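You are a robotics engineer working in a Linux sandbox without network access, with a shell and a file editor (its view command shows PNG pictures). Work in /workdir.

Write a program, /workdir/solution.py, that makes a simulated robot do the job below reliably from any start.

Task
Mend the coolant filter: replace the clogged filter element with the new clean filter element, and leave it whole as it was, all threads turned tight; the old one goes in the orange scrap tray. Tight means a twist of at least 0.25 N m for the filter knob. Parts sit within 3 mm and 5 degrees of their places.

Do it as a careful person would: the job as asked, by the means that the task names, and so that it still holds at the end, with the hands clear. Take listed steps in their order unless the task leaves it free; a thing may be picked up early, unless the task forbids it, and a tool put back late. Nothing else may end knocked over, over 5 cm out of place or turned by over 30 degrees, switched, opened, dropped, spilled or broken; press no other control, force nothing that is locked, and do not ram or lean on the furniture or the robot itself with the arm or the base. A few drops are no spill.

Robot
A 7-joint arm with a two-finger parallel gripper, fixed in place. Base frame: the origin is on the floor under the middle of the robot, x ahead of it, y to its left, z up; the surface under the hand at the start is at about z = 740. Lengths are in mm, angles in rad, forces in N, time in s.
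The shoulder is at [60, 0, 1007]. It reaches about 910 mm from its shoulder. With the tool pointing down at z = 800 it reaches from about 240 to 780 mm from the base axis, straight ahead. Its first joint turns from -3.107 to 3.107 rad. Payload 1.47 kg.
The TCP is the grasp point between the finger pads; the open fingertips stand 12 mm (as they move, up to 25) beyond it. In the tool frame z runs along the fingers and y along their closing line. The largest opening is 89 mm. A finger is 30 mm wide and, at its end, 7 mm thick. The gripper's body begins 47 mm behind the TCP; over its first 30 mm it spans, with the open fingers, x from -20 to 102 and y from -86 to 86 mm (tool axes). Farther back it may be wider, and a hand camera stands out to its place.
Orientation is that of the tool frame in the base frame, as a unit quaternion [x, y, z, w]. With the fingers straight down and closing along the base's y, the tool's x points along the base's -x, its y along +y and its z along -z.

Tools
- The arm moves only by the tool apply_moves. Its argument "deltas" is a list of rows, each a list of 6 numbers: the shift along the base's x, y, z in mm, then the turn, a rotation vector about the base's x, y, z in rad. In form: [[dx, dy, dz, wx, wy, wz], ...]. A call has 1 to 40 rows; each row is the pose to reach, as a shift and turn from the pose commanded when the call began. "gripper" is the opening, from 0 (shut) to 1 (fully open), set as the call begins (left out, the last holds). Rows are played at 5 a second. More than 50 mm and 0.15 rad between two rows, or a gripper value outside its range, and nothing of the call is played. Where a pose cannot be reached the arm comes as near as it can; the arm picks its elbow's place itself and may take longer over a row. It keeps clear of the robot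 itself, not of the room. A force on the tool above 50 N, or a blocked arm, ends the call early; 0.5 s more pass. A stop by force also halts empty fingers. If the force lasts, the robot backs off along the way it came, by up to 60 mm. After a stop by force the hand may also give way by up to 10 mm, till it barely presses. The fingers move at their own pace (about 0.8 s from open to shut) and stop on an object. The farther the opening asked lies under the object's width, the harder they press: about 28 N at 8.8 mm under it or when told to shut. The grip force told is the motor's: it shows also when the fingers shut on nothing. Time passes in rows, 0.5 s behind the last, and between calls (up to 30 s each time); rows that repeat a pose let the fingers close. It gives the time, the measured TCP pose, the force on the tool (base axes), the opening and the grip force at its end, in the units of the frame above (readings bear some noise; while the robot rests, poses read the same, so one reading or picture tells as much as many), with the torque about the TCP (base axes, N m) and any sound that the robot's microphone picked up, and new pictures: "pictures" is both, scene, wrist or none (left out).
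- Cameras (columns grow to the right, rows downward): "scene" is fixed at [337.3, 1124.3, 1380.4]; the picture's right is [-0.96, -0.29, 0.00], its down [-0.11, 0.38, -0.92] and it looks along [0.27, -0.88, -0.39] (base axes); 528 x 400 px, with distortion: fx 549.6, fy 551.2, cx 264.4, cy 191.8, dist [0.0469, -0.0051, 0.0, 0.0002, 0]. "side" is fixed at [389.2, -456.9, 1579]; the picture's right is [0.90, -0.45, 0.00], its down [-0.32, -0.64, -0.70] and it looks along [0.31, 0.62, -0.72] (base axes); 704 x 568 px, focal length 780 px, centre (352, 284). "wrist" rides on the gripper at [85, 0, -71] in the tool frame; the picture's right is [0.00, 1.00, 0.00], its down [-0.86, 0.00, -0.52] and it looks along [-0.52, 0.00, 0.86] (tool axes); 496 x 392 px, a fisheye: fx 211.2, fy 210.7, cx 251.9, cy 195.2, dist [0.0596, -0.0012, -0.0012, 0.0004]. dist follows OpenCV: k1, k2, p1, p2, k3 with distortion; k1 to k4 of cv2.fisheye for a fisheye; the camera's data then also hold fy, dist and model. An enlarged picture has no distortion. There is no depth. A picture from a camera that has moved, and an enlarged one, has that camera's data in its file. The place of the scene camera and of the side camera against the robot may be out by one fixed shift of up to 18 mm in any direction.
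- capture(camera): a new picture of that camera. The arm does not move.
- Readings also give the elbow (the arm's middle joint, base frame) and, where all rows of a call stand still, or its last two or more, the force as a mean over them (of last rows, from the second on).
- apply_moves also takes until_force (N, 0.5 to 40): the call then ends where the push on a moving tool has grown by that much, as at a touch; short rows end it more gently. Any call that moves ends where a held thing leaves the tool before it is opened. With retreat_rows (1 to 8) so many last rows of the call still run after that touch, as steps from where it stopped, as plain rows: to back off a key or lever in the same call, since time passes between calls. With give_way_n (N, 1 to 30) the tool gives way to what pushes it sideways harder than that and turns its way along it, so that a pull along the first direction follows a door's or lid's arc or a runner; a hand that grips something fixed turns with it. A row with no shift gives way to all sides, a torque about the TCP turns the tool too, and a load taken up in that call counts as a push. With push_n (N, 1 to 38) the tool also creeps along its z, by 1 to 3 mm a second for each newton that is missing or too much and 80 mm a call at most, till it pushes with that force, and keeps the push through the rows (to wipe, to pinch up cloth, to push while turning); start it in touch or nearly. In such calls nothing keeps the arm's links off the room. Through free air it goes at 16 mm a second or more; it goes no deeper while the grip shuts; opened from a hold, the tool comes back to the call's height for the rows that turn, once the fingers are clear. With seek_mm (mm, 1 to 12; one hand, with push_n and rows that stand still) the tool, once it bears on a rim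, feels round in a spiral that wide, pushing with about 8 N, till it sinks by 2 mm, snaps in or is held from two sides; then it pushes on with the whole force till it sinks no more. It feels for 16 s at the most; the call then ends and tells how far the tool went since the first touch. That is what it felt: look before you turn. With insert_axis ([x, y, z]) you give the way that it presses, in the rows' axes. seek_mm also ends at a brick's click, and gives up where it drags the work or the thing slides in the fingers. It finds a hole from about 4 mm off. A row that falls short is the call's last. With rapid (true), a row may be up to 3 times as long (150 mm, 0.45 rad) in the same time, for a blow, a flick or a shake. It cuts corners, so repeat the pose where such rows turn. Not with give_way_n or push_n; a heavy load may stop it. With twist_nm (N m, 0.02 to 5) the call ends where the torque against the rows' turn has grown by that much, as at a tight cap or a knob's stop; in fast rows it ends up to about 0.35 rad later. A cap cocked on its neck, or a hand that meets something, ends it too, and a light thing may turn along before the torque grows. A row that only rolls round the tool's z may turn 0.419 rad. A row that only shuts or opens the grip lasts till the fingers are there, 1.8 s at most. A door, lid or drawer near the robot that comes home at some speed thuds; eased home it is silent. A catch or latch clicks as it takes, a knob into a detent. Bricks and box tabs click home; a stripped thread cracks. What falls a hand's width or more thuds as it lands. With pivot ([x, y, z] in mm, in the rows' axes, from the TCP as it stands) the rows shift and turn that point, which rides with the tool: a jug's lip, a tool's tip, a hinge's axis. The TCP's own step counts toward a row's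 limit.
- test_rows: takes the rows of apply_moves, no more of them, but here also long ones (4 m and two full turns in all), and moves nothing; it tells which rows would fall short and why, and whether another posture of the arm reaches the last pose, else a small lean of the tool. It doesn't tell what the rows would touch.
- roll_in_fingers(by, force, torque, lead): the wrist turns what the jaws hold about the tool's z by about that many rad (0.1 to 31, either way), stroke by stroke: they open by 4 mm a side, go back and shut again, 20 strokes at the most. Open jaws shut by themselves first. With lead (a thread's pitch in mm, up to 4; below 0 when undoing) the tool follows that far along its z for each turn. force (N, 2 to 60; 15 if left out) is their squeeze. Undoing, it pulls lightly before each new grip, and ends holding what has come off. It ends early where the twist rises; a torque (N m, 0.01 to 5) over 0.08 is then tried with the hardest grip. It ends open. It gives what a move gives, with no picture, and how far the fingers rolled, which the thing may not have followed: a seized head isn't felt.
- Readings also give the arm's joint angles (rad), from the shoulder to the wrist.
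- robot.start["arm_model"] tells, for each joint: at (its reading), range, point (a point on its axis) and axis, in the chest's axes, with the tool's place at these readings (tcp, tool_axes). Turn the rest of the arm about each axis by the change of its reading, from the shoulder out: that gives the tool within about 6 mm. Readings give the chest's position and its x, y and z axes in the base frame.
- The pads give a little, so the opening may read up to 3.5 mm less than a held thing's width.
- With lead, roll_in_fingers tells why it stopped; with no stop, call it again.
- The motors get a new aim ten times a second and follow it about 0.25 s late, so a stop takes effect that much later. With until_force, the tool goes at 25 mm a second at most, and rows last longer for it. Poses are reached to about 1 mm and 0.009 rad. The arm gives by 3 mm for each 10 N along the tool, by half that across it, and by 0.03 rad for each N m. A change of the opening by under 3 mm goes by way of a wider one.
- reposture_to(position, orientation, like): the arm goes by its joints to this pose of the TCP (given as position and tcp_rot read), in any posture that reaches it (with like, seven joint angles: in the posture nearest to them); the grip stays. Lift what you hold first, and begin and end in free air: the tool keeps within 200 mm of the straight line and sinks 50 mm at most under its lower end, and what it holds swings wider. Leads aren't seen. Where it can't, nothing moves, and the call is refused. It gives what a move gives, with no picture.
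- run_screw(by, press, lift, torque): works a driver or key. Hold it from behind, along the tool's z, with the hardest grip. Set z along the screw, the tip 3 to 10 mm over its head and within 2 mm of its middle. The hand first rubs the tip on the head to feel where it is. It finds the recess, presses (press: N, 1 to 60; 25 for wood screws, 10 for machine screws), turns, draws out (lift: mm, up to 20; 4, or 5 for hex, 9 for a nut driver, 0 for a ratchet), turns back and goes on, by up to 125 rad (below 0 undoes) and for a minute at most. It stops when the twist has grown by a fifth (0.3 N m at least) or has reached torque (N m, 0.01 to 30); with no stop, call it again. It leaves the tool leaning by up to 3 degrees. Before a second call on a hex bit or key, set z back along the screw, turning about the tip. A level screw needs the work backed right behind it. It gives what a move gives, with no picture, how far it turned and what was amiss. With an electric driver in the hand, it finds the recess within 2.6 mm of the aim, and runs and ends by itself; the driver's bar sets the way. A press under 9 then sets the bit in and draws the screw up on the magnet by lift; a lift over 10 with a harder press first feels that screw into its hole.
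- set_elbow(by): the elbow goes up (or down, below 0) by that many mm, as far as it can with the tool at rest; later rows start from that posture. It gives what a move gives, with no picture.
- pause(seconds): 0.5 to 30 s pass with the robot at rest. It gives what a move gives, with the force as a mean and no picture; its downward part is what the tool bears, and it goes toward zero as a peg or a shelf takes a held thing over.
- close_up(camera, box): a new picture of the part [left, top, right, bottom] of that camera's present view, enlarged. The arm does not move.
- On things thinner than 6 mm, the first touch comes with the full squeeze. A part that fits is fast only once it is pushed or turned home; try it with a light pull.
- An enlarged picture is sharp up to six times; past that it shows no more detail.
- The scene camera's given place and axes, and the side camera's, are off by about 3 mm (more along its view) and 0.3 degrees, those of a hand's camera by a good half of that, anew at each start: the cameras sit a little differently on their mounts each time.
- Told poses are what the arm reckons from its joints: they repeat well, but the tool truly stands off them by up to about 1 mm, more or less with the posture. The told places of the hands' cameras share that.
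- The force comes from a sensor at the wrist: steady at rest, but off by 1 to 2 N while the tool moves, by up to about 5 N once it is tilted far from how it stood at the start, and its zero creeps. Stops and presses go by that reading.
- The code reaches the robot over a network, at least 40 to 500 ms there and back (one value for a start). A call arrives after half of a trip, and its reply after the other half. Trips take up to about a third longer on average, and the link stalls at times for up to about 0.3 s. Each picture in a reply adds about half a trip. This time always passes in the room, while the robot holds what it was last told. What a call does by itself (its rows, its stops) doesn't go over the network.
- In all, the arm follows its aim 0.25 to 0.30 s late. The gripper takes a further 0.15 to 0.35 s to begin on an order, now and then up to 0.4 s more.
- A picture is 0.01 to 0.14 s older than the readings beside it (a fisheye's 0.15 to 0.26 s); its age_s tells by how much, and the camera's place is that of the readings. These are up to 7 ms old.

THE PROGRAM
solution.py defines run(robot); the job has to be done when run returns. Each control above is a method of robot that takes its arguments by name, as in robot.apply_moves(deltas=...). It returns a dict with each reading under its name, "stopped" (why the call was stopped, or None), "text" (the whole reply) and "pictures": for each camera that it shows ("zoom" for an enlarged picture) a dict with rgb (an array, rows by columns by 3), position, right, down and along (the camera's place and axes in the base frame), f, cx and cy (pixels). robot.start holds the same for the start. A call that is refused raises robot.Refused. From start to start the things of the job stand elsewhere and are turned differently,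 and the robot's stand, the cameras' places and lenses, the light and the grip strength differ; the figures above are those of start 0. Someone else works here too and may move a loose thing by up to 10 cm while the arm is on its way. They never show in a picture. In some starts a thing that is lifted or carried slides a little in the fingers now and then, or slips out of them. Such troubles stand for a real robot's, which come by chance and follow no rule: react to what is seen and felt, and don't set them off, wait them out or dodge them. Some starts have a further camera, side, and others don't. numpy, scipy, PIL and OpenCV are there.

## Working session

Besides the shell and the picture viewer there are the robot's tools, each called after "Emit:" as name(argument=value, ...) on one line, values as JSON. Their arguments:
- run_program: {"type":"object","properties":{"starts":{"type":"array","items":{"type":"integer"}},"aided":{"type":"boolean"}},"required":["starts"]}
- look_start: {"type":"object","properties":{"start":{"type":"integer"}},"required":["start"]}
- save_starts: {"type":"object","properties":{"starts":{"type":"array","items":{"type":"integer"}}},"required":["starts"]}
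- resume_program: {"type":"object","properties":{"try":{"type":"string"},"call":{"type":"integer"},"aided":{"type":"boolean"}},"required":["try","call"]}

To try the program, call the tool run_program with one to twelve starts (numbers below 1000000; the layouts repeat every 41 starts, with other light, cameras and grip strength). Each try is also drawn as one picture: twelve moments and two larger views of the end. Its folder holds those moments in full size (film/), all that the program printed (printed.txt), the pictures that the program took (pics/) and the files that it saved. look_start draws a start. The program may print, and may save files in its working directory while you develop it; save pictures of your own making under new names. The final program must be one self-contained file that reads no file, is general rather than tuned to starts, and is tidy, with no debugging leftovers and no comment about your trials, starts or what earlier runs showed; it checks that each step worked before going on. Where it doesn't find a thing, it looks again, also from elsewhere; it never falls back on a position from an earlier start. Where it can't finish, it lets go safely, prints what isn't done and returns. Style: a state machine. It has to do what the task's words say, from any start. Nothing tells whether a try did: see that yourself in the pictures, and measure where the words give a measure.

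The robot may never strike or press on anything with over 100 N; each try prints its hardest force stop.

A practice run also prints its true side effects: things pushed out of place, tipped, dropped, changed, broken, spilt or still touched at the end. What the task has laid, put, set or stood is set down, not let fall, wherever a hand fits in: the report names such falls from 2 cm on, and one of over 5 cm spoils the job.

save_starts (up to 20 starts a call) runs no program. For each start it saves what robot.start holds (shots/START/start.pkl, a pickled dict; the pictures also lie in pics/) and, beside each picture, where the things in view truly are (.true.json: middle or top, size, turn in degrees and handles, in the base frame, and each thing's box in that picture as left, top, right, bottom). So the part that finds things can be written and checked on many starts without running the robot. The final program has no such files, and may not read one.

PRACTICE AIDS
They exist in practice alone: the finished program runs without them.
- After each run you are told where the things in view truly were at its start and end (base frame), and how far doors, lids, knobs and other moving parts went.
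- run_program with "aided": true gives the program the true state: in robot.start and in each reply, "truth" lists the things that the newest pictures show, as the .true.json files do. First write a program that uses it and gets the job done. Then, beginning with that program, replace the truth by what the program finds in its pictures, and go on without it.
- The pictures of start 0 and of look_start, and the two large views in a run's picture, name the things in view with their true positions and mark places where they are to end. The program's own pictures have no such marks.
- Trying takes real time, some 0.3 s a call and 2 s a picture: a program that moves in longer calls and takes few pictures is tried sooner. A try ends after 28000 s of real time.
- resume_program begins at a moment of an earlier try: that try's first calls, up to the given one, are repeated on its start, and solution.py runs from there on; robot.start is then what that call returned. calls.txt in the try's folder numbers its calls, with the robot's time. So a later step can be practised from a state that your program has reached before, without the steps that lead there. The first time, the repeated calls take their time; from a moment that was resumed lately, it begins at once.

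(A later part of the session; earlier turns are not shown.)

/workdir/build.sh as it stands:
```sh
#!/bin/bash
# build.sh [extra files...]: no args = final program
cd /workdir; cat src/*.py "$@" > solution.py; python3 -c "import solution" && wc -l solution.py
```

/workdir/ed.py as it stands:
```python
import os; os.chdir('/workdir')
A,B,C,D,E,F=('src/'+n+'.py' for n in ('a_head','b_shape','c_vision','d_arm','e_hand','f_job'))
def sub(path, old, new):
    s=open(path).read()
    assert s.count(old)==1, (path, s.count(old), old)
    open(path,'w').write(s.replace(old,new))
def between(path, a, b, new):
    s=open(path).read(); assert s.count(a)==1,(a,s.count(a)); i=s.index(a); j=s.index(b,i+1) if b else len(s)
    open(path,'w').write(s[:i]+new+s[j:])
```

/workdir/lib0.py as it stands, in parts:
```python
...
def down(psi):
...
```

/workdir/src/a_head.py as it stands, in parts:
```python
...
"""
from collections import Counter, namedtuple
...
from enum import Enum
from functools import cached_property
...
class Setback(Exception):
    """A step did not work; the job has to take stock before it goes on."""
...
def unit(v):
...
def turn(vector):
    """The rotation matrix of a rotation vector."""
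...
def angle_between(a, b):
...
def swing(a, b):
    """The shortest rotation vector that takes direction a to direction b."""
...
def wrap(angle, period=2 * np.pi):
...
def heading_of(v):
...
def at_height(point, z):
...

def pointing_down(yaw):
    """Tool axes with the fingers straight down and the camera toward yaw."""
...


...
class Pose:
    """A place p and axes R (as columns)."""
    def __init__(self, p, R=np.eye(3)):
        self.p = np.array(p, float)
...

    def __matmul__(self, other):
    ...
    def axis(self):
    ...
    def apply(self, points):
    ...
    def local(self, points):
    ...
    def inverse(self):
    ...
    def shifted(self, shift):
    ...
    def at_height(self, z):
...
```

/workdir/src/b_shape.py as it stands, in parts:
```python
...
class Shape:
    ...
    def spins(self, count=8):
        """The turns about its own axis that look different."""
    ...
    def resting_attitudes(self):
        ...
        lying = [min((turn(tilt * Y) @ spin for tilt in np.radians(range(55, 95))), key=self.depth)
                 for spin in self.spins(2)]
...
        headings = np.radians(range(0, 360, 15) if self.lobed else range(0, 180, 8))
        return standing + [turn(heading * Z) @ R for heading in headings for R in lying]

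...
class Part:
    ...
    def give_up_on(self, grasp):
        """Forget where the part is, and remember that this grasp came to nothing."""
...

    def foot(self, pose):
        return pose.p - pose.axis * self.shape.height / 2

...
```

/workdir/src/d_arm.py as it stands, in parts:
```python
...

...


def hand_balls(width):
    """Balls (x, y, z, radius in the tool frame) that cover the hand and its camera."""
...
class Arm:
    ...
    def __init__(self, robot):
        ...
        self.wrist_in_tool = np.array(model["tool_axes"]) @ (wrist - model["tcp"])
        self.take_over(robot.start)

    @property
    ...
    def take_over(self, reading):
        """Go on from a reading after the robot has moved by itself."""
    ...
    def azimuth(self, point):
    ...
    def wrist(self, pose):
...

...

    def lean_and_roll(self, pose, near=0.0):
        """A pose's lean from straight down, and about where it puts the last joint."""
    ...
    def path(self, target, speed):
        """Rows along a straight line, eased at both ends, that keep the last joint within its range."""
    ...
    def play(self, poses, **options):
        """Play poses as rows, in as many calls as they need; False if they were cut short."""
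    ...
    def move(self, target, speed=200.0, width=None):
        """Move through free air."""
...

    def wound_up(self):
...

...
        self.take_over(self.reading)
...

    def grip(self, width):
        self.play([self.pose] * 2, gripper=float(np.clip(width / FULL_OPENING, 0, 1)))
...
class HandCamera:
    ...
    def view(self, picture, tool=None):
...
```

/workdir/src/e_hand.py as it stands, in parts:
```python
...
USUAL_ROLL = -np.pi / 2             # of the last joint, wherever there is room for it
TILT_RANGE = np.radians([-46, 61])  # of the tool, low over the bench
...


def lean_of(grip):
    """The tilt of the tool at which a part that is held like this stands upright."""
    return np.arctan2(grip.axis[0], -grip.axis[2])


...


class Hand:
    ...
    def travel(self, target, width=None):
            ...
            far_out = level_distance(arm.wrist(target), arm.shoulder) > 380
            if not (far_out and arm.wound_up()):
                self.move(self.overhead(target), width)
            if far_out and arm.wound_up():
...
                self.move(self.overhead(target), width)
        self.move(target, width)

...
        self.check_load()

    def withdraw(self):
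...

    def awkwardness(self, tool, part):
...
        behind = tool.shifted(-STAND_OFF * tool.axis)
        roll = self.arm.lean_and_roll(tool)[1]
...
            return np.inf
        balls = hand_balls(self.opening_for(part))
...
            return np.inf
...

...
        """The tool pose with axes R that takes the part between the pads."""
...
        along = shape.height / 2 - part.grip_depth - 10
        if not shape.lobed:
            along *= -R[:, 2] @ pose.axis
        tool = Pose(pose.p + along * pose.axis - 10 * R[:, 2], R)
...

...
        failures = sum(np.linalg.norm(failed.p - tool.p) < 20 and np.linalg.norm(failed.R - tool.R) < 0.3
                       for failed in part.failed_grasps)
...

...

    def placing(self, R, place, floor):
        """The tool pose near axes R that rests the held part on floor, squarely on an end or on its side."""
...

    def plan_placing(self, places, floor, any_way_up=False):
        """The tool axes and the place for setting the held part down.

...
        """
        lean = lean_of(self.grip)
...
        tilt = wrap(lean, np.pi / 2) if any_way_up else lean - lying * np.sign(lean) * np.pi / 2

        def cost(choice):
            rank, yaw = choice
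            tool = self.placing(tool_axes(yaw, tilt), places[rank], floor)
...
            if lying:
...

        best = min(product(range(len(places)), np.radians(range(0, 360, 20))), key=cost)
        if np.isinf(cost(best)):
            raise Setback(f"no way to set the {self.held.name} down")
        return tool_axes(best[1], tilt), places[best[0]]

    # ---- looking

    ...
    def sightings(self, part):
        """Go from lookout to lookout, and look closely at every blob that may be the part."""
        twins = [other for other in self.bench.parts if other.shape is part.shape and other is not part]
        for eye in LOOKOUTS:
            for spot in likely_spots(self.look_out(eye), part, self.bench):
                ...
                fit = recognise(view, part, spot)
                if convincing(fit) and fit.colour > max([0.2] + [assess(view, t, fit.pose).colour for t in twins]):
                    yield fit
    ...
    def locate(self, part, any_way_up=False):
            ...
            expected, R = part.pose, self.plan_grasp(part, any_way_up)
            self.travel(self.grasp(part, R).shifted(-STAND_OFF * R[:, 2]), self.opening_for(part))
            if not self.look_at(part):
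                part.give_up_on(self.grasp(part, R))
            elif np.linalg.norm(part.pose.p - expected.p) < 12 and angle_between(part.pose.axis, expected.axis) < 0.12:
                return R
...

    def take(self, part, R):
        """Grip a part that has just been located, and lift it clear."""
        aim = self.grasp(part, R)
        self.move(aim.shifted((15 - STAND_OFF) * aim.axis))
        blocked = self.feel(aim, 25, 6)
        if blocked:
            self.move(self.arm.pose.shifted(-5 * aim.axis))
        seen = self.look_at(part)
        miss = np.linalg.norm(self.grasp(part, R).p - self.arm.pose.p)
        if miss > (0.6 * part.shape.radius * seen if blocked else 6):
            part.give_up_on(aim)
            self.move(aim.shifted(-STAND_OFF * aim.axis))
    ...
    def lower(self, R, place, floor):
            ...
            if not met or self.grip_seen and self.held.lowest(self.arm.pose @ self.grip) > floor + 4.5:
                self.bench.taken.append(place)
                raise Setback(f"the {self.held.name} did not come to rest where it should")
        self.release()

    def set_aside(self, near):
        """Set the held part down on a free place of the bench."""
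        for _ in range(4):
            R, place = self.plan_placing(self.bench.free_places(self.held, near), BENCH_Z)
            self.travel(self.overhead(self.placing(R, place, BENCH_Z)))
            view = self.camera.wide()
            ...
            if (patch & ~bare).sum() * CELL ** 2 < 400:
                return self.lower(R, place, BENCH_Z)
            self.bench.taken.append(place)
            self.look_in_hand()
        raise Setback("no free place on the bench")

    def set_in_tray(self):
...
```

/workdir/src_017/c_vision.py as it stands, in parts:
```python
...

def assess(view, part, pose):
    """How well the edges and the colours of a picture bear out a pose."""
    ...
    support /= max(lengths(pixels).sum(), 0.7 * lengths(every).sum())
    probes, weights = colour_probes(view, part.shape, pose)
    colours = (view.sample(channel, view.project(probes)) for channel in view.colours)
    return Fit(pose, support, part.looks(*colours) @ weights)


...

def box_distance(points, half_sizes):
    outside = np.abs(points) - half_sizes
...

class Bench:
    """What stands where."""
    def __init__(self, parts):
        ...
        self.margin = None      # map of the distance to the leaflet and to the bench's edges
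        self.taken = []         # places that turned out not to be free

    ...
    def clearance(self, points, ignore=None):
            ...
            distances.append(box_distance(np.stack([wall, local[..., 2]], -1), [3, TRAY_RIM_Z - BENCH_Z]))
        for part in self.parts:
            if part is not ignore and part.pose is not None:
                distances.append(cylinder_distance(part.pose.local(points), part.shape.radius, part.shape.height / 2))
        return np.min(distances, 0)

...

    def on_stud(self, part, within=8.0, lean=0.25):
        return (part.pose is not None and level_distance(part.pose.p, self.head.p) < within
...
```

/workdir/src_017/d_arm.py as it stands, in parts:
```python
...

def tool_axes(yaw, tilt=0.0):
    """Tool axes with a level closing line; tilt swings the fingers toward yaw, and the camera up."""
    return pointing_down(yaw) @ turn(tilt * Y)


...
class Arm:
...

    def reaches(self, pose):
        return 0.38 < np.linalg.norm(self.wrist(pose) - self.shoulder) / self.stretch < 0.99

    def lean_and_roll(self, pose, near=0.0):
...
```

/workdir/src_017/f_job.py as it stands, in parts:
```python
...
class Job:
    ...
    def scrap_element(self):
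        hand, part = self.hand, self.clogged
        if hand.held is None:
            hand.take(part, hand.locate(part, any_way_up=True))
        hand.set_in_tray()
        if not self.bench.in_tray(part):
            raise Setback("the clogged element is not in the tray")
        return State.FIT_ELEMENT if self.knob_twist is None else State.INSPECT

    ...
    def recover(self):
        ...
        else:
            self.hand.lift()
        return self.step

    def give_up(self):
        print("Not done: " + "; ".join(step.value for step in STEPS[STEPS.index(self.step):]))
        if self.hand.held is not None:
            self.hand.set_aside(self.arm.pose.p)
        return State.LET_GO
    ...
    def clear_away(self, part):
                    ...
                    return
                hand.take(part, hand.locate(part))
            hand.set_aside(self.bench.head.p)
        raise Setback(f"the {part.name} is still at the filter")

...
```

```bash
cd /workdir && cp -r src src_017 && python3 - <<'E'
from ed import *
sub(A,'''        self.p = np.array(p, float)
        self.R = np.array(R, float)
''','''        self.p = np.array(p, float)
        self.R = 1.5 * R - 0.5 * R @ R.T @ R    # keeps rounding errors from building up
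''')
sub(A,"from collections import Counter, namedtuple\n","from collections import Counter, namedtuple\nfrom contextlib import suppress\n")
sub(B,'''                 for spin in self.spins(2)]
        headings''','''                 for spin in self.spins(2)]
        lying += [turn(np.pi / 2 * Y) @ self.spins(2)[-1]] * self.lobed
        headings''')
sub(D,'''def tool_axes(yaw, tilt=0.0):
    """Tool axes with a level closing line; tilt swings the fingers toward yaw, and the camera up."""
    return pointing_down(yaw) @ turn(tilt * Y)
''','''def tool_axes(yaw, tilt=0.0, bank=0.0):
    """Tilt swings the fingers toward yaw, and the camera up; bank takes the closing line off the level."""
    return pointing_down(yaw) @ turn(bank * X) @ turn(tilt * Y)
''')
sub(D,'''    def reaches(self, pose):
        return 0.38 < np.linalg.norm(self.wrist(pose) - self.shoulder) / self.stretch < 0.99
''','''    def extension(self, pose):
        """How far the arm has to stretch for a pose, from 0 (folded) to 1 (straight)."""
        return np.linalg.norm(self.wrist(pose) - self.shoulder) / self.stretch
''')
between(D,"    def wound_up(self):","    def grip(self, width):",'''    def wound_up(self):
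        """Whether the shoulder or the forearm has turned out of the arm's plane, which costs reach and accuracy."""
        joints = self.reading["joint angles"]
        return abs(joints[0] - self.azimuth(self.wrist(self.pose))) > 0.7 or abs(joints[4]) > 1.4

    def unwind(self, pose):
        """Go to a pose that points down in free air, and there turn the arm into its plane if there is a way."""
        self.play(self.path(pose, 130.0))
        self.take_over(self.reading)
        like = [float(self.azimuth(pose.p)), 0.2, 0.0, 1.7, 0.0, 1.3, float(self.lean_and_roll(pose)[1])]
        with suppress(self.robot.Refused):
            self.take_over(self.robot.reposture_to(position=pose.p.tolist(), like=like,
                                                   orientation=Rotation.from_matrix(pose.R).as_quat().tolist()))

''')
sub(E,'''            if not (far_out and arm.wound_up()):
                self.move(self.overhead(target), width)
            if far_out and arm.wound_up():
                turning_place = at_height(560 * unit(at_height(target.p, 0)), STUD_TIP_Z + 190)
                self.move(Pose(turning_place, turn(swing(target.axis, -Z)) @ target.R), width)
                arm.unwind()
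                self.move(self.overhead(target))
        self.move(target, width)
''','''            if not (far_out and arm.wound_up()):
                self.move(self.overhead(target), width)
            if far_out and arm.wound_up():
                self.unwind(target)
                self.move(self.overhead(target), width)
        self.move(target, width)

    def unwind(self, near):
        """Bring the arm into its plain posture, high over the middle of the bench."""
        place = at_height(560 * unit(at_height(near.p, 0)), STUD_TIP_Z + 190)
        roll = np.clip(self.arm.lean_and_roll(near)[1], -2.4, 2.4)
        self.arm.unwind(Pose(place, tool_axes(self.arm.azimuth(place) - roll)))
        self.check_load()
''')
between(E,"    def awkwardness(self, tool, part):","    def placing(self, R, place, floor):",'''    def awkwardness(self, tool, part):
        """The cost of working at a pose: high with little room or a folded arm, endless where it can't be done."""
        behind = tool.shifted(-STAND_OFF * tool.axis)
        roll = self.arm.lean_and_roll(tool)[1]
        extensions = [self.arm.extension(pose) for pose in (tool, behind, self.overhead(behind).shifted(20 * Z))]
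        if abs(roll) > 2.6 or min(extensions) < 0.42 or max(extensions) > 0.99:
            return np.inf
        balls = hand_balls(self.opening_for(part))
        centres, radii = np.vstack([tool.apply(balls[:, :3]), self.arm.wrist(tool)]), np.r_[balls[:, 3], 60]
        back = behind.p - tool.p
        way = np.array([0 * Z, 30 * Z, 0.4 * back, 0.75 * back, back, back + 30 * Z, back + 60 * Z])
        room = self.bench.clearance(centres + way[:, None], part) - radii
        body = radii > 10
        if min(room[3:].min(), room[:, body].min(), (centres[:, 2] - radii)[body].min() - BENCH_Z - 2) < 3:
            return np.inf
        return (0.02 * max(15 - room.min(), 0) + 0.3 * max(4 - room.min(), 0) + 0.03 * abs(roll - USUAL_ROLL)
                + max(0.55 - min(extensions), 0))

    def grasp(self, part, R, pose=None):
        """The tool pose with axes R that takes the part between the pads."""
        pose, shape = pose or part.pose, part.shape
        along = shape.height / 2 - part.grip_depth - 10
        if not shape.lobed:
            along *= -R[:, 2] @ pose.axis
        tool = Pose(pose.p + along * pose.axis - 10 * R[:, 2], R)
        corners = [(x, side * (width / 2 + 7), finger_reach(width))
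                   for x, side, width in product((-15, 15), (-1, 1), (2 * shape.radius - 4, self.opening_for(part)))]
        lowest = tool.apply(np.array(corners))[:, 2].min()
        return tool.shifted(-tool.axis * max(max(part.lowest(pose), BENCH_Z) + 2.5 - lowest, 0) / -tool.axis[2])

    def grasp_cost(self, part, pose, R, any_way_up=False):
        """Low for a grasp that is easy and leaves the part near to upright in the hand."""
        tool = self.grasp(part, R, pose)
        grip, slant = tool.inverse() @ pose, angle_between(tool.axis, -Z)
        failures = sum(np.linalg.norm(failed.p - tool.p) < 20 and np.linalg.norm(failed.R - tool.R) < 0.3
                       for failed in part.failed_grasps)
        cost = 0.7 * slant ** 2 + 0.2 * (slant > 0.01) + abs(R[2, 1]) + 0.5 * failures ** 2
        if not any_way_up:
            cost += lean_of(grip) ** 2 + 0.3 * (not can_stand_up(grip))
        return cost + self.awkwardness(tool, part)

    def plan_grasp(self, part, any_way_up=False):
        """The tool axes for taking a part."""
        pose = part.pose
        if self.bench.on_stud(part):
            return self.over_stud(0).R
        if abs(pose.axis[2]) > np.cos(0.2):
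            yaws, banks = heading_of(pose.R[:, 0]) + np.radians(range(0, 360, 36 if part.shape.lobed else 15)), [0]
        else:
            yaws, banks = heading_of(pose.axis) + np.array([0, np.pi]), GRASP_BANKS
        choices = [tool_axes(*angles) for angles in product(yaws, GRASP_TILTS, banks)]
        costs = [self.grasp_cost(part, pose, R, any_way_up) for R in choices]
        if np.isinf(min(costs)):
            part.give_up_on(pose)
            raise Setback(f"the hand cannot get at the {part.name}")
        return choices[np.argmin(costs)]

''')
between(E,"    def plan_placing(self, places, floor, any_way_up=False):","    # ---- looking",'''    def plan_placing(self, places, floor, any_way_up=False):
        """The tool axes and the place for setting the held part down.

        It is stood upright if this grip allows; else it is laid so that the next grip can stand it up.
        """
        lean = lean_of(self.grip)
        lying = not (any_way_up or can_stand_up(self.grip))
        tilt = wrap(lean, np.pi / 2) if any_way_up else lean - lying * np.sign(lean) * np.pi / 2

        def cost(choice):
            rank, yaw = choice
            tool = self.placing(tool_axes(yaw, tilt), places[rank], floor)
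            total = 0.005 * rank + self.awkwardness(tool, self.held)
            if lying:
                laid = tool @ self.grip
                total += min(self.grasp_cost(self.held, laid, tool_axes(heading_of(-laid.axis), max(GRASP_TILTS))), 5)
            return total

        best = min(product(range(len(places)), np.radians(range(0, 360, 20))), key=cost)
        if np.isinf(cost(best)):
            raise Setback(f"no way to set the {self.held.name} down")
        return tool_axes(best[1], tilt), places[best[0]]

''')
sub(E,'''TILT_RANGE = np.radians([-46, 61])  # of the tool, low over the bench
''','''TILT_RANGE = np.radians([-46, 61])  # of the tool, low over the bench
GRASP_TILTS = np.radians([0, 10, 20, 30, 40, 47, 54, -10, -20, -30, -40])
GRASP_BANKS = np.radians([0, 8, -8, 16, -16, 24, -24])
''')
sub(E,'''    return np.arctan2(grip.axis[0], -grip.axis[2])

''','''    return np.arctan2(grip.axis[0], -grip.axis[2])


def can_stand_up(grip):
    return TILT_RANGE[0] < lean_of(grip) < TILT_RANGE[1]

''')
E
sed -n 1,40p t14.py
```

```text
from dv import *
import sys
o={'clean element':[],'clogged element':[]}
for d in sorted(sum((glob.glob('runs/%s*'%p) for p in sys.argv[1:]),[])):
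    r=Run(d[5:]); seen=set()
    for f in r.fits:
        x=r.views[f['view']]; t=f['truth']
        if f['part'] in o and t and x['camera'][0][2]>1120 and f['sup']>.55 and np.linalg.norm(f['p']-t['centre'])<15 and tuple(t['centre']) not in seen:
            seen.add(tuple(t['centre'])); v=r.view(f['view']); p=Pose(f['p'],f['R']); a,b=assess(v,new,p).colour,assess(v,old,p).colour
            o[f['part']].append((round(float(a-b),2),round(float(a),2),round(float(b),2),d[5:],f['call'],round(float(f['sup']),2)))
print(sorted(o['clean element'])[:4]); print(sorted(o['clogged element'])[-4:])
```

```bash
cd /workdir && sed -i 's/^print(sorted(o\[.clean element.\])\[:4\]);/print(sorted(o["clogged element"],key=lambda e:e[2])[:5]); &/' t14.py && python3 t14.py 013 015 017
```

```text
[(0.1, 0.3, 0.21, '017_start59', 111, 0.81), (0.0, 0.35, 0.35, '013_start18', 371, 0.89), (-0.1, 0.24, 0.35, '017_start43', 327, 0.87), (0.02, 0.4, 0.38, '017_start18', 393, 0.92), (-0.11, 0.31, 0.42, '017_start3', 277, 0.91)]
[(0.43, 0.54, 0.11, '017_start59', 225, 0.85), (0.44, 0.75, 0.32, '017_start42', 136, 0.6), (0.66, 0.7, 0.04, '013_start41', 109, 0.89), (0.7, 0.7, 0.0, '017_start15', 182, 0.88)]
[(-0.04, 0.51, 0.55, '013_start47', 275, 0.79), (0.0, 0.35, 0.35, '013_start18', 371, 0.89), (0.02, 0.4, 0.38, '017_start18', 393, 0.92), (0.1, 0.3, 0.21, '017_start59', 111, 0.81)]
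```

```bash
cd /workdir && python3 - <<'E'
from ed import *
sub(D,'''def tool_axes(yaw, tilt=0.0, bank=0.0):
    """Tilt swings the fingers toward yaw, and the camera up; bank takes the closing line off the level."""
    return pointing_down(yaw) @ turn(bank * X) @ turn(tilt * Y)
''','''def tool_axes(yaw, tilt=0.0):
    """Tool axes with a level closing line; tilt swings the fingers toward yaw, and the camera up."""
    return pointing_down(yaw) @ turn(tilt * Y)
''')
sub(E,"[tool_axes(*angles) for angles in product(yaws, GRASP_TILTS, banks)]","[turn(bank * pose.axis) @ tool_axes(yaw, tilt) for yaw, tilt, bank in product(yaws, GRASP_TILTS, banks)]")
sub(E,'''        lowest = tool.apply(np.array(corners))[:, 2].min()
        return tool.shifted(-tool.axis * max(max(part.lowest(pose), BENCH_Z) + 2.5 - lowest, 0) / -tool.axis[2])
''','''        too_low = max(part.lowest(pose), BENCH_Z) + 2.5 - tool.apply(np.array(corners))[:, 2].min()
        upward = Z - R[2, 1] * R[:, 1]
        return tool.shifted(upward * max(too_low, 0) / upward[2])
''')
sub(C,'''    probes, weights = colour_probes(view, part.shape, pose)
    colours = (view.sample(channel, view.project(probes)) for channel in view.colours)
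    return Fit(pose, support, part.looks(*colours) @ weights)
''','''    return Fit(pose, support, colour_score(view, part.shape, part.looks, pose))
''')
sub(C,'''def assess(view, part, pose):''','''def colour_score(view, shape, looks, pose):
    probes, weights = colour_probes(view, shape, pose)
    return looks(*(view.sample(channel, view.project(probes)) for channel in view.colours)) @ weights


def other_element(view, part, pose):
    """Whether the part is one of the two elements, and it is the other one that shows at pose."""
    white, brown = (colour_score(view, part.shape, looks, pose) for looks in (looks_white, looks_brown))
    return part.shape is ELEMENT and (white > brown + 0.27) != (part.looks is looks_white)


def assess(view, part, pose):''')
sub(E,'''        twins = [other for other in self.bench.parts if other.shape is part.shape and other is not part]
''','')
sub(E,"fit.colour > max([0.2] + [assess(view, t, fit.pose).colour for t in twins]):","fit.colour > 0.12 and not other_element(view, part, fit.pose):")
sub(C,'''    def on_stud(self, part,''','''    def neighbour(self, part):
        """A loose part that is close enough to this one to be in the fingers' way."""
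        points = part.pose.apply(part.shape.vertices)
        for other in self.parts:
            if other is not part and other.pose is not None and not self.on_stud(other):
                if other.distance(points).min() < 30:
                    return other
        return None

    def on_stud(self, part,''')
sub(C,'''        for part in self.parts:
            if part is not ignore and part.pose is not None:
                distances.append(cylinder_distance(part.pose.local(points), part.shape.radius, part.shape.height / 2))
''','''        distances += [part.distance(points) for part in self.parts if part is not ignore and part.pose is not None]
''')
s=open(C).read(); i=s.index('def box_distance'); j=s.index('class Bench'); blk=s[i:j]; open(C,'w').write(s[:i]+s[j:])
sub(A,'def pointing_down(yaw):',blk+'def pointing_down(yaw):')
sub(B,'''    def foot(self, pose):''','''    def distance(self, points):
        return cylinder_distance(self.pose.local(points), self.shape.radius, self.shape.height / 2)

    def foot(self, pose):''')
sub(E,'''    def take(self, part, R):
        """Grip a part that has just been located, and lift it clear."""
        aim =''','''    def pick_up(self, part, any_way_up=False):
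        """See to it that the hand holds this part; after a failed grasp, a part in the way is moved first."""
        if self.held is None and part.failed_grasps:
            self.find(part)
            neighbour = self.bench.neighbour(part)
            if neighbour is not None and len(neighbour.failed_grasps) < len(part.failed_grasps):
                self.take(neighbour)
        if self.held not in (None, part):
            self.set_aside()
        if self.held is None:
            self.take(part, any_way_up)

    def take(self, part, any_way_up=False):
        """Locate a part, grip it, and lift it clear."""
        R = self.locate(part, any_way_up)
        aim =''')
sub(E,'''            self.travel(self.grasp(part, R).shifted(-STAND_OFF * R[:, 2]), self.opening_for(part))
            if not self.look_at(part):
                part.give_up_on(self.grasp(part, R))
''','''            aim = self.grasp(part, R)
            try:
                self.travel(aim.shifted(-STAND_OFF * aim.axis), self.opening_for(part))
            except Setback:
                part.give_up_on(aim)
                raise
            if not self.look_at(part):
                part.give_up_on(aim)
''')
sub(E,'''    def set_aside(self, near):
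        """Set the held part down on a free place of the bench."""
        for _ in range(4):
            R, place = self.plan_placing(self.bench.free_places(self.held, near), BENCH_Z)
            self.travel(''','''    def set_aside(self):
        """Set the held part down on a free place of the bench."""
        near = 600 * unit(at_height(self.arm.pose.p, 0))
        for _ in range(4):
            R, place = self.plan_placing(self.bench.free_places(self.held, near), BENCH_Z)
            self.bench.taken.append(place)
            self.travel(''')
sub(E,'''                return self.lower(R, place, BENCH_Z)
            self.bench.taken.append(place)
            self.look_in_hand()
''','''                self.lower(R, place, BENCH_Z)
                self.bench.taken.pop()
                return
            self.look_in_hand()
''')
sub(E,'''                self.bench.taken.append(place)
                raise Setback(f"the {self.held.name} did not come''','''                raise Setback(f"the {self.held.name} did not come''')
sub(C,"# places that turned out not to be free","# places where setting a part down has not worked")
sub(F,'''        if hand.held is None:
            hand.take(part, hand.locate(part, any_way_up=True))
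''','''        hand.pick_up(part, any_way_up=True)
''')
sub(F,'''                hand.take(part, hand.locate(part))
            hand.set_aside(self.bench.head.p)
''','''                hand.pick_up(part)
            hand.set_aside()
''')
sub(F,'''            if hand.held is None:
                hand.take(part, hand.locate(part))
            if hand.holds_squarely():
                return
            hand.set_aside(540 * unit(at_height(self.arm.pose.p, 0)))
''','''            hand.pick_up(part)
            if hand.holds_squarely():
                return
            hand.set_aside()
''')
sub(F,"self.hand.set_aside(self.arm.pose.p)","self.hand.set_aside()")
sub(F,'''            self.hand.lift()
        return self.step
''','''            self.hand.lift()
        if self.arm.at_joint_limit():
            self.hand.unwind(self.arm.pose)
        return self.step
''')
sub(D,'''    def wound_up(self):''','''    def at_joint_limit(self):
        return np.abs(self.joint_limits - self.reading["joint angles"]).min() < 0.1

    def wound_up(self):''')
sub(D,'''        self.take_over(robot.start)
''','''        self.joint_limits = np.transpose(model["range"])
        self.take_over(robot.start)
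''')
E
./build.sh dev.py h_drop.py
```

```text
1681 solution.py
```

Emit:
run_program(starts=[14,15,17,41,46,48,59,1,2,4,5,6], aided=true)

```text
start 14: the program ran to its end; ended at 1115 s after 502 calls; force stops 0; side effects: none; picture: runs/019_start14/film.png
truly, at the start (base frame, mm): clean filter element middle [646.0, -67.0, 775.0], turned -127.0 degrees; filter bowl middle [680.0, 80.0, 817.0], turned -90.0 degrees; filter knob middle [679.0, 80.0, 873.0], turned -90.0 degrees; orange scrap tray top [621.0, 339.0, 744.0], turned -95.0 degrees
truly, at the end (base frame, mm): clean filter element middle [646.0, -67.0, 775.0], turned -127.0 degrees; filter bowl middle [541.0, -39.0, 781.0], turned -107.0 degrees; filter knob middle [558.0, 236.0, 754.0], turned -121.0 degrees; clogged filter element middle [519.0, 338.0, 762.0], turned 70.0 degrees; orange scrap tray top [624.0, 339.0, 744.0], turned -95.0 degrees; scrap tray middle [624.0, 339.0, 757.0], turned -95.0 degrees; filter leaflet middle [849.0, 153.0, 873.0], turned -90.0 degrees
HOOK dropped knob at [544.66  80.51 920.71]
Could not unscrew the knob and set it aside: the knob slipped out of the fingers
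HOOK dropped clogged element at [653.05 198.35 940.84]
Could not put the clogged element in the scrap tray: the clogged element slipped out of the fingers
Could not put the clogged element in the scrap tray: the scrap tray is not where it seemed to be
Could not put the clogged element in the scrap tray: the scrap tray is not where it seemed to be
Could not put the clogged element in the scrap tray: the scrap tray is not where it seemed to be
Could not put the clogged element in the scrap tray: the scrap tray is not where it seemed to be
Could not put the clogged element in the scrap tray: the scrap tray is not where it seemed to be
Could not put the clogged element in the scrap tray: the scrap tray is not where it seemed to be
Could not put the clogged element in the scrap tray: the scrap tray is not where it seemed to be
Could not put the clogged element in the scrap tray: the scrap tray is not where it seemed to be
Could not put the clogged element in the scrap tray: the scrap tray is not where it seemed to be
Could not put the clogged element in the scrap tray: the scrap tray is not where it seemed to be
Could not put the clogged element in the scrap tray: the scrap tray is not where it seemed to be
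Not done: put the clogged element in the scrap tray; fit the clean element; put the bowl back; start the knob on its thread; screw the knob down; make sure that the knob is tight; look the work over
END SCRAP_ELEMENT {'REMOVE_KNOB': 1, 'SCRAP_ELEMENT': 12}

start 15: the program ran to its end; ended at 840 s after 312 calls; force stops 0; side effects: none; picture: runs/019_start15/film.png
truly, at the start (base frame, mm): clean filter element middle [566.0, -49.0, 775.0], turned 84.0 degrees; filter bowl middle [630.0, 130.0, 817.0], turned -90.0 degrees; filter knob middle [629.0, 130.0, 873.0], turned -90.0 degrees; orange scrap tray top [456.0, 244.0, 744.0], turned -102.0 degrees
truly, at the end (base frame, mm): clean filter element middle [630.0, 130.0, 811.0], turned 92.0 degrees; filter bowl middle [630.0, 130.0, 817.0], turned -82.0 degrees; filter knob middle [630.0, 131.0, 873.0], turned -162.0 degrees; clogged filter element middle [456.0, 244.0, 779.0], turned -73.0 degrees; orange scrap tray top [456.0, 244.0, 744.0], turned -102.0 degrees; scrap tray middle [456.0, 244.0, 757.0], turned -102.0 degrees
HOOK dropped clean element at [621.7  108.6  940.34]
Could not fit the clean element: the clean element slipped out of the fingers
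HOOK dropped knob at [494.84  66.84 920.54]
Could not start the knob on its thread: the knob slipped out of the fingers
Done: the element is changed, the old one is in the tray, the knob bears 0.47 N m.
END INSPECT {'FIT_ELEMENT': 1, 'START_KNOB': 1}

start 17: the program ran to its end; ended at 765 s after 294 calls; force stops 0; side effects: none; picture: runs/019_start17/film.png
truly, at the start (base frame, mm): clean filter element middle [557.0, 164.0, 775.0], turned 71.0 degrees; filter bowl middle [680.0, 80.0, 817.0], turned -90.0 degrees; filter knob middle [679.0, 80.0, 873.0], turned -90.0 degrees; orange scrap tray top [666.0, 289.0, 744.0], turned -91.0 degrees
truly, at the end (base frame, mm): clean filter element middle [680.0, 80.0, 811.0], turned 62.0 degrees; filter bowl middle [681.0, 80.0, 817.0], turned 4.0 degrees; filter knob middle [680.0, 79.0, 873.0], turned -20.0 degrees; clogged filter element middle [668.0, 288.0, 779.0], turned -67.0 degrees; orange scrap tray top [666.0, 289.0, 744.0], turned -91.0 degrees
HOOK dropped bowl at [628.36  29.01 952.  ]
Could not lift off the bowl: the bowl slipped out of the fingers
HOOK dropped knob at [610.3   69.54 920.57]
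Could not start the knob on its thread: the knob slipped out of the fingers
Done: the element is changed, the old one is in the tray, the knob bears 0.45 N m.
END INSPECT {'REMOVE_BOWL': 1, 'START_KNOB': 1}

start 41: the program ran to its end; ended at 679 s after 248 calls; force stops 0; side effects: none; picture: runs/019_start41/film.png
truly, at the start (base frame, mm): clean filter element middle [621.0, 6.0, 775.0], turned 100.0 degrees; filter bowl middle [730.0, 30.0, 817.0], turned -90.0 degrees; filter knob middle [729.0, 30.0, 873.0], turned -90.0 degrees; orange scrap tray top [648.0, 258.0, 744.0], turned -55.0 degrees
truly, at the end (base frame, mm): clean filter element middle [730.0, 30.0, 811.0], turned 99.0 degrees; filter bowl middle [729.0, 31.0, 817.0], turned -59.0 degrees; filter knob middle [729.0, 29.0, 873.0], turned -28.0 degrees; clogged filter element middle [648.0, 257.0, 779.0], turned -63.0 degrees; orange scrap tray top [648.0, 258.0, 744.0], turned -55.0 degrees
HOOK dropped clean element at [708.03  26.19 940.94]
Could not fit the clean element: the clean element slipped out of the fingers
HOOK dropped bowl at [613.2   -8.25 951.88]
Could not put the bowl back: the bowl slipped out of the fingers
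Done: the element is changed, the old one is in the tray, the knob bears 0.45 N m.
END INSPECT {'FIT_ELEMENT': 1, 'FIT_BOWL': 1}

start 46: the program ran to its end; ended at 857 s after 332 calls; force stops 0; side effects: none; picture: runs/019_start46/film.png
truly, at the start (base frame, mm): clean filter element middle [489.0, 82.0, 775.0], turned -140.0 degrees; filter bowl middle [630.0, 80.0, 817.0], turned -90.0 degrees; filter knob middle [629.0, 80.0, 873.0], turned -90.0 degrees; orange scrap tray top [645.0, 328.0, 744.0], turned -103.0 degrees
truly, at the end (base frame, mm): clean filter element middle [630.0, 80.0, 811.0], turned -150.0 degrees; filter bowl middle [631.0, 80.0, 817.0], turned 19.0 degrees; filter knob middle [630.0, 79.0, 873.0], turned 16.0 degrees; clogged filter element middle [649.0, 329.0, 766.0], turned 30.0 degrees; orange scrap tray top [645.0, 328.0, 744.0], turned -103.0 degrees
HOOK dropped clogged element at [630.83 104.9  939.77]
Could not put the clogged element in the scrap tray: the clogged element slipped out of the fingers
HOOK dropped bowl at [518.23 182.99 951.92]
Could not put the bowl back: the bowl slipped out of the fingers
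Done: the element is changed, the old one is in the tray, the knob bears 0.50 N m.
END INSPECT {'SCRAP_ELEMENT': 1, 'FIT_BOWL': 1}

start 48: the program ran to its end; ended at 1268 s after 498 calls; force stops 0; side effects: none; picture: runs/019_start48/film.png
truly, at the start (base frame, mm): clean filter element middle [460.0, 59.0, 775.0], turned -159.0 degrees; filter bowl middle [630.0, 130.0, 817.0], turned -90.0 degrees; filter knob middle [629.0, 130.0, 873.0], turned -90.0 degrees; orange scrap tray top [614.0, 378.0, 744.0], turned -80.0 degrees
truly, at the end (base frame, mm): clean filter element middle [631.0, 130.0, 811.0], turned -151.0 degrees; filter bowl middle [631.0, 130.0, 817.0], turned -61.0 degrees; filter knob middle [711.0, 93.0, 755.0], turned 43.0 degrees; clogged filter element middle [616.0, 381.0, 779.0], turned -73.0 degrees; orange scrap tray top [614.0, 378.0, 744.0], turned -80.0 degrees; filter leaflet middle [866.0, 130.0, 873.0], turned -78.0 degrees; scrap tray middle [614.0, 378.0, 757.0], turned -80.0 degrees
HOOK dropped bowl at [604.23  87.16 952.2 ]
Could not lift off the bowl: the bowl slipped out of the fingers
Could not put the bowl back: a move was stopped: stopped in row 9: the held thing left the tool; the commanded pose is now the measured one
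HOOK dropped knob at [622.43 132.3  920.65]
Could not start the knob on its thread: the knob slipped out of the fingers
Could not start the knob on its thread: the knob is not between the fingers
Could not start the knob on its thread: the knob is not between the fingers
Could not start the knob on its thread: the knob is not between the fingers
Could not start the knob on its thread: the knob is not between the fingers
Could not start the knob on its thread: the knob is not between the fingers
Could not start the knob on its thread: the knob is not between the fingers
Could not start the knob on its thread: the knob is not between the fingers
Could not start the knob on its thread: the knob is not between the fingers
Could not start the knob on its thread: the knob is not between the fingers
Could not start the knob on its thread: the knob is not between the fingers
Could not start the knob on its thread: the knob is not between the fingers
Not done: start the knob on its thread; screw the knob down; make sure that the knob is tight; look the work over
END START_KNOB {'REMOVE_BOWL': 1, 'FIT_BOWL': 1, 'START_KNOB': 12}

start 59: the program ran to its end; ended at 774 s after 275 calls; force stops 0; side effects: none; picture: runs/019_start59/film.png
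truly, at the start (base frame, mm): clean filter element middle [485.0, -239.0, 775.0], turned 54.0 degrees; filter bowl middle [630.0, -20.0, 817.0], turned -90.0 degrees; filter knob middle [629.0, -20.0, 873.0], turned -90.0 degrees; orange scrap tray top [498.0, 225.0, 744.0], turned -107.0 degrees
truly, at the end (base frame, mm): clean filter element middle [631.0, -20.0, 811.0], turned 48.0 degrees; filter bowl middle [630.0, -19.0, 817.0], turned -84.0 degrees; filter knob middle [629.0, -21.0, 873.0], turned -34.0 degrees; clogged filter element middle [499.0, 230.0, 766.0], turned 31.0 degrees; orange scrap tray top [498.0, 225.0, 744.0], turned -107.0 degrees; scrap tray middle [498.0, 225.0, 757.0], turned -107.0 degrees
HOOK dropped clogged element at [582.26  70.61 940.6 ]
Could not put the clogged element in the scrap tray: the clogged element slipped out of the fingers
HOOK dropped clean element at [616.42 -38.71 940.94]
Could not fit the clean element: the clean element slipped out of the fingers
Done: the element is changed, the old one is in the tray, the knob bears 0.58 N m.
END INSPECT {'SCRAP_ELEMENT': 1, 'FIT_ELEMENT': 1}

start 1: the program ran to its end; ended at 1010 s after 343 calls; force stops 0; side effects: none; picture: runs/019_start1/film.png
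truly, at the start (base frame, mm): clean filter element middle [591.0, 26.0, 775.0], turned 129.0 degrees; filter bowl middle [730.0, 130.0, 817.0], turned -90.0 degrees; filter knob middle [729.0, 130.0, 873.0], turned -90.0 degrees; orange scrap tray top [629.0, 367.0, 744.0], turned -58.0 degrees
truly, at the end (base frame, mm): clean filter element middle [730.0, 131.0, 811.0], turned -101.0 degrees; filter bowl middle [730.0, 131.0, 817.0], turned -90.0 degrees; filter knob middle [730.0, 131.0, 873.0], turned 158.0 degrees; clogged filter element middle [628.0, 368.0, 779.0], turned -71.0 degrees; orange scrap tray top [628.0, 369.0, 744.0], turned -58.0 degrees
HOOK dropped clean element at [686.85 119.72 940.62]
Could not fit the clean element: the clean element slipped out of the fingers
HOOK dropped knob at [585.54 139.74 920.53]
Could not start the knob on its thread: the knob slipped out of the fingers
Done: the element is changed, the old one is in the tray, the knob bears 0.50 N m.
END INSPECT {'FIT_ELEMENT': 1, 'START_KNOB': 1}

start 2: the program ran to its end; ended at 898 s after 348 calls; force stops 0; side effects: none; picture: runs/019_start2/film.png
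truly, at the start (base frame, mm): clean filter element middle [444.0, -83.0, 775.0], turned -170.0 degrees; filter bowl middle [680.0, -20.0, 817.0], turned -90.0 degrees; filter knob middle [679.0, -20.0, 873.0], turned -90.0 degrees; orange scrap tray top [565.0, 181.0, 744.0], turned -99.0 degrees; scrap tray middle [565.0, 181.0, 757.0], turned -99.0 degrees
truly, at the end (base frame, mm): clean filter element middle [681.0, -20.0, 811.0], turned 123.0 degrees; filter bowl middle [680.0, -20.0, 817.0], turned 102.0 degrees; filter knob middle [679.0, -21.0, 873.0], turned -29.0 degrees; clogged filter element middle [568.0, 180.0, 779.0], turned -78.0 degrees; orange scrap tray top [565.0, 181.0, 744.0], turned -99.0 degrees; scrap tray middle [565.0, 181.0, 757.0], turned -99.0 degrees
HOOK dropped bowl at [ 546.47 -133.56  952.  ]
Could not lift off the bowl: the bowl slipped out of the fingers
HOOK dropped clean element at [ 487.81 -104.78  952.41]
Could not fit the clean element: the clean element slipped out of the fingers
Could not fit the clean element: the clean element is not between the fingers
Done: the element is changed, the old one is in the tray, the knob bears 0.45 N m.
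END INSPECT {'REMOVE_BOWL': 1, 'FIT_ELEMENT': 2}

start 4: the program ran to its end; ended at 848 s after 297 calls; force stops 0; side effects: none; picture: runs/019_start4/film.png
truly, at the start (base frame, mm): clean filter element middle [750.0, -208.0, 775.0], turned 173.0 degrees; filter bowl middle [730.0, 30.0, 817.0], turned -90.0 degrees; filter knob middle [729.0, 30.0, 873.0], turned -90.0 degrees; orange scrap tray top [595.0, 271.0, 744.0], turned -126.0 degrees
truly, at the end (base frame, mm): clean filter element middle [730.0, 30.0, 811.0], turned 161.0 degrees; filter bowl middle [730.0, 30.0, 817.0], turned 13.0 degrees; filter knob middle [729.0, 29.0, 873.0], turned -30.0 degrees; clogged filter element middle [590.0, 271.0, 766.0], turned 31.0 degrees; orange scrap tray top [591.0, 273.0, 744.0], turned -128.0 degrees
HOOK dropped clogged element at [669.46 139.66 940.52]
Could not put the clogged element in the scrap tray: the clogged element slipped out of the fingers
HOOK dropped bowl at [603.55 -42.61 951.98]
Could not put the bowl back: the bowl slipped out of the fingers
Done: the element is changed, the old one is in the tray, the knob bears 0.42 N m.
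END INSPECT {'SCRAP_ELEMENT': 1, 'FIT_BOWL': 1}

start 5: the program ran to its end; ended at 921 s after 327 calls; force stops 0; side effects: none; picture: runs/019_start5/film.png
truly, at the start (base frame, mm): clean filter element middle [489.0, 82.0, 775.0], turned -140.0 degrees; filter bowl middle [630.0, 80.0, 817.0], turned -90.0 degrees; filter knob middle [629.0, 80.0, 873.0], turned -90.0 degrees; orange scrap tray top [645.0, 328.0, 744.0], turned -103.0 degrees; scrap tray middle [645.0, 328.0, 757.0], turned -103.0 degrees
truly, at the end (base frame, mm): clean filter element middle [630.0, 80.0, 811.0], turned -49.0 degrees; filter bowl middle [630.0, 80.0, 817.0], turned -79.0 degrees; filter knob middle [630.0, 79.0, 873.0], turned 18.0 degrees; clogged filter element middle [649.0, 328.0, 766.0], turned 50.0 degrees; orange scrap tray top [645.0, 328.0, 744.0], turned -103.0 degrees
HOOK dropped clogged element at [634.21 154.59 940.36]
Could not put the clogged element in the scrap tray: the clogged element slipped out of the fingers
HOOK dropped clean element at [535.79  81.87 940.8 ]
Could not fit the clean element: the clean element slipped out of the fingers
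Done: the element is changed, the old one is in the tray, the knob bears 0.42 N m.
END INSPECT {'SCRAP_ELEMENT': 1, 'FIT_ELEMENT': 1}

start 6: the program ran to its end; ended at 1000 s after 330 calls; force stops 0; side effects: none; picture: runs/019_start6/film.png
truly, at the start (base frame, mm): clean filter element middle [692.0, -54.0, 775.0], turned 111.0 degrees; filter bowl middle [630.0, 130.0, 817.0], turned -90.0 degrees; filter knob middle [629.0, 130.0, 873.0], turned -90.0 degrees; orange scrap tray top [586.0, 370.0, 744.0], turned -116.0 degrees
truly, at the end (base frame, mm): clean filter element middle [630.0, 130.0, 811.0], turned -136.0 degrees; filter bowl middle [630.0, 130.0, 817.0], turned -92.0 degrees; filter knob middle [631.0, 130.0, 873.0], turned 86.0 degrees; clogged filter element middle [588.0, 372.0, 779.0], turned -76.0 degrees; orange scrap tray top [586.0, 370.0, 744.0], turned -116.0 degrees
Could not put the clogged element in the scrap tray: the clogged element slipped out of the fingers
HOOK dropped clean element at [660.99  39.18 940.97]
Could not fit the clean element: the clean element slipped out of the fingers
HOOK dropped knob at [596.36 128.1  920.6 ]
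Could not start the knob on its thread: the knob slipped out of the fingers
Done: the element is changed, the old one is in the tray, the knob bears 0.54 N m.
END INSPECT {'SCRAP_ELEMENT': 1, 'FIT_ELEMENT': 1, 'START_KNOB': 1}
```

```bash
cd /workdir && n=$(grep "== SCRAP" runs/019_start14/log.txt | sed -n 2p | sed 's/.*call=//'); python3 lg.py 019_start14 $((n+10)) $((n+30)) | cut -c1-150; n=$(grep "== START_KNOB" runs/019_start48/log.txt | sed -n 2p | sed 's/.*call=//'); python3 lg.py 019_start48 $((n)) $((n+48)) | grep -v TRAY | cut -c1-160
```

```text
 FIT [114] clogged n=1 p=599,183,762 ax=[ 0.73 0.69 -0.01] tilt=90.6 sup=0.93 col=0.81 intool=4,-2,16 lean=120.6 err=-0,-1,0 ttilt=90
 [115] 2 {g: 0.34} p=592,173,774 F=[-0.3, -0.6, 0.0] w=43.6 q7=-1.546
 [116] 6 {uf: 18} p=591,173,784 F=[0.4, -0.9, -0.9] w=43.6 q7=-1.51
 [117] 9 p=592,173,927 F=[-0.1, -0.6, -0.9] w=43.6 q7=-1.037
 FIT [118] clogged n=3 p=600,182,915 ax=[0.74 0.68 0. ] tilt=89.8 sup=0.87 col=0.84 intool=5,-0,16 lean=119.7 err=-0,-1,0 ttilt=90
 [119] 10 p=609,336,923 F=[-0.2, -0.6, -0.8] w=43.6 q7=0.173
 [120] 2 p=609,335,923 F=[-0.2, -0.3, -0.9] w=43.6 q7=0.171
 TRAY None ([621.0, 339.0, 744.0], -95.0)
 [122] 19 p=454,36,1146 F=[0.1, -0.3, -0.8] w=43.6 q7=0.431
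 [123] 2 p=454,36,1146 F=[0.3, -0.6, -0.6] w=43.6 q7=0.433
 TRAY (array([624., 336., 744.]), 85) ([621.0, 339.0, 744.0], -95.0)
 [125] 12 p=492,267,1057 F=[0.0, -0.3, -0.5] w=43.6 q7=0.152
 [126] reposture_to {position: [492.4851380029441, 266.5677940903985, 1057.0], like: [0.5525317908111668, 0.2, 0.0, 1.7, 0.0, 1.3, 0.1915101701384283]
 [127] 11 p=612,332,923 F=[0.0, -0.6, -0.6] w=43.6 q7=0.429
 [128] 2 p=613,332,924 F=[-0.1, -0.3, -0.7] w=43.6 q7=0.429
 TRAY None ([621.0, 339.0, 744.0], -95.0)
 [130] 19 p=454,36,1146 F=[-0.2, -0.4, -0.9] w=43.6 q7=0.15
 [131] 2 p=455,36,1146 F=[-0.1, -0.6, -0.8] w=43.6 q7=0.15
 TRAY (array([620., 340., 744.]), 85) ([621.0, 339.0, 744.0], -95.0)
 [133] 19 p=608,336,924 F=[-0.1, -0.4, -0.9] w=43.6 q7=0.476
 [134] 2 p=608,336,923 F=[-0.3, -0.6, -0.7] w=43.6 q7=0.478
 TRAY None ([621.0, 339.0, 744.0], -95.0)
 [251] 2 {uf: 15} p=630,130,920 F=[-0.4, 0.5, 0.4] w=51.9 q7=-2.398
== START_KNOB call=251
 [252] 25 {g: 1.0} p=454,37,1145 F=[-0.1, 0.6, 0.5] w=88.9 q7=-0.215
 [253] 2 {g: 1.0} p=454,37,1146 F=[-0.4, 0.4, 0.1] w=88.9 q7=-0.215
 FIT [255] knob n=90 p=711,94,752 ax=[0.07 0.94 0.34] tilt=69.8 sup=0.86 col=0.82 intool=21,-35,473 lean=55.3 err=0,1,-3 ttilt=70
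 [256] 16 {g: (0.68)} p=722,78,926 F=[-0.2, 0.6, 0.1] w=60.8 q7=-1.494
 [257] 6 {g: (0.68)} p=722,77,829 F=[-0.3, 0.6, 0.0] w=60.8 q7=-1.553
 FIT [258] knob n=8 p=709,92,754 ax=[0.08 0.94 0.34] tilt=70.1 sup=0.85 col=0.72 intool=-12,-3,77 lean=90.1 err=-2,-1,-1 ttilt=70
 [259] 2 {g: (0.68)} p=719,74,829 F=[-0.3, 0.9, 0.2] w=60.8 q7=-1.552
 FIT [260] knob n=8 p=709,92,755 ax=[0.06 0.94 0.34] tilt=70.2 sup=0.85 col=0.72 intool=-10,-0,76 lean=90.3 err=-2,-1,-0 ttilt=70
 [261] 2 p=717,80,816 F=[-0.5, 0.7, 0.1] w=60.8 q7=-1.552
 [262] 13 {uf: 6} p=713,93,783 F=[-0.5, 0.5, 0.8] w=61.2 q7=-1.553  12: TOUCH
 [263] 6 {uf: 6} p=713,93,783 F=[0.0, 0.8, 0.4] w=60.8 q7=-1.552  4: TOUCH
 [264] 2 p=713,91,788 F=[0.0, 0.8, -0.2] w=60.8 q7=-1.553
 FIT [265] knob n=8 p=710,92,755 ax=[0.07 0.94 0.34] tilt=70.2 sup=0.85 col=0.71 intool=-10,0,32 lean=90.3 err=-1,-1,-0 ttilt=70
 [266] 5 p=718,75,830 F=[-0.3, 0.6, -0.1] w=60.8 q7=-1.548
Could not start the knob on its thread: the knob is not between the fingers
== RECOVER call=266
 [267] 3 p=718,75,830 F=[-0.3, 0.6, -0.1] w=60.8 q7=-1.548
 [268] 23 {uf: 15} p=718,76,926 F=[-0.5, 0.7, 0.0] w=60.8 q7=-1.489
== START_KNOB call=268
 [269] 16 {g: 1.0} p=454,36,1146 F=[-0.3, 0.8, 0.5] w=88.9 q7=-0.209
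 [270] 2 {g: 1.0} p=454,36,1145 F=[-0.1, 0.5, 0.3] w=88.9 q7=-0.209
 FIT [272] knob n=90 p=711,93,753 ax=[0.07 0.94 0.34] tilt=69.9 sup=0.85 col=0.84 intool=21,-33,471 lean=55.7 err=-0,-0,-2 ttilt=70
 [273] 18 {g: (0.68)} p=720,76,926 F=[0.0, 0.7, -0.1] w=60.8 q7=1.66
 [274] 6 {g: (0.68)} p=720,76,828 F=[-0.2, 0.4, 0.1] w=60.8 q7=1.609
 FIT [275] knob n=8 p=710,92,755 ax=[0.08 0.94 0.33] tilt=70.9 sup=0.83 col=0.76 intool=11,1,76 lean=-90.9 err=-1,-1,-0 ttilt=70
 [276] 6 p=720,76,927 F=[-0.1, 0.9, 0.1] w=60.8 q7=1.662
 [277] 18 {g: 1.0} p=454,37,1146 F=[-0.4, 0.5, 0.3] w=88.9 q7=-0.229
 [278] 2 {g: 1.0} p=454,37,1146 F=[0.0, 0.6, 0.3] w=88.9 q7=-0.229
 FIT [280] knob n=90 p=709,93,753 ax=[0.07 0.94 0.34] tilt=70.1 sup=0.85 col=0.79 intool=19,-33,470 lean=55.4 err=-2,-0,-2 ttilt=70
 [281] 18 {g: (0.68)} p=718,76,927 F=[-0.4, 0.5, 0.2] w=60.8 q7=1.665
 [282] 6 {g: (0.68)} p=719,76,829 F=[-0.4, 0.8, 0.3] w=60.8 q7=1.621
 FIT [283] knob n=8 p=709,92,755 ax=[0.08 0.94 0.33] tilt=70.8 sup=0.83 col=0.76 intool=11,0,76 lean=-90.7 err=-2,-1,0 ttilt=70
 [284] 2 p=717,81,816 F=[-0.4, 0.7, 0.0] w=60.8 q7=1.62
 [285] 12 {uf: 6} p=714,93,783 F=[-0.5, 0.3, 1.7] w=61.2 q7=1.618  11: TOUCH
 [286] 6 {uf: 6} p=714,93,783 F=[-0.2, 0.5, 0.9] w=61.2 q7=1.616  4: TOUCH
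 [287] 2 p=714,91,788 F=[-0.2, 0.7, 0.1] w=60.8 q7=1.616
 FIT [288] knob n=8 p=709,92,755 ax=[0.08 0.94 0.32] tilt=71.0 sup=0.85 col=0.69 intool=11,0,31 lean=-90.9 err=-2,-1,0 ttilt=70
 [289] 5 p=719,75,830 F=[-0.3, 0.6, 0.0] w=60.8 q7=1.614
Could not start the knob on its thread: the knob is not between the fingers
== RECOVER call=289
 [290] 3 p=719,76,830 F=[-0.2, 0.5, -0.1] w=60.8 q7=1.614
 [291] 23 {uf: 15} p=718,75,926 F=[-0.3, 0.7, -0.2] w=60.8 q7=1.663
== START_KNOB call=291
 [292] 18 {g: 1.0} p=454,36,1146 F=[-0.3, 0.5, 0.3] w=88.9 q7=-0.244
 [293] 2 {g: 1.0} p=453,37,1146 F=[-0.4, 0.5, 0.2] w=88.9 q7=-0.243
 FIT [295] knob n=90 p=712,93,752 ax=[0.07 0.94 0.34] tilt=69.9 sup=0.84 col=0.83 intool=23,-33,473 lean=55.2 err=1,0,-3 ttilt=70
 [296] 16 {g: (0.68)} p=722,77,926 F=[-0.6, 0.8, 0.0] w=60.8 q7=-1.482
 [297] 6 {g: (0.68)} p=722,76,829 F=[-0.2, 0.7, 0.1] w=60.8 q7=-1.538
 FIT [298] knob n=8 p=709,92,755 ax=[0.07 0.94 0.34] tilt=70.1 sup=0.86 col=0.85 intool=-11,-3,76 lean=90.1 err=-2,-1,-0 ttilt=70
 [299] 6 p=722,76,926 F=[-0.2, 0.6, 0.1] w=60.8 q7=-1.48
```

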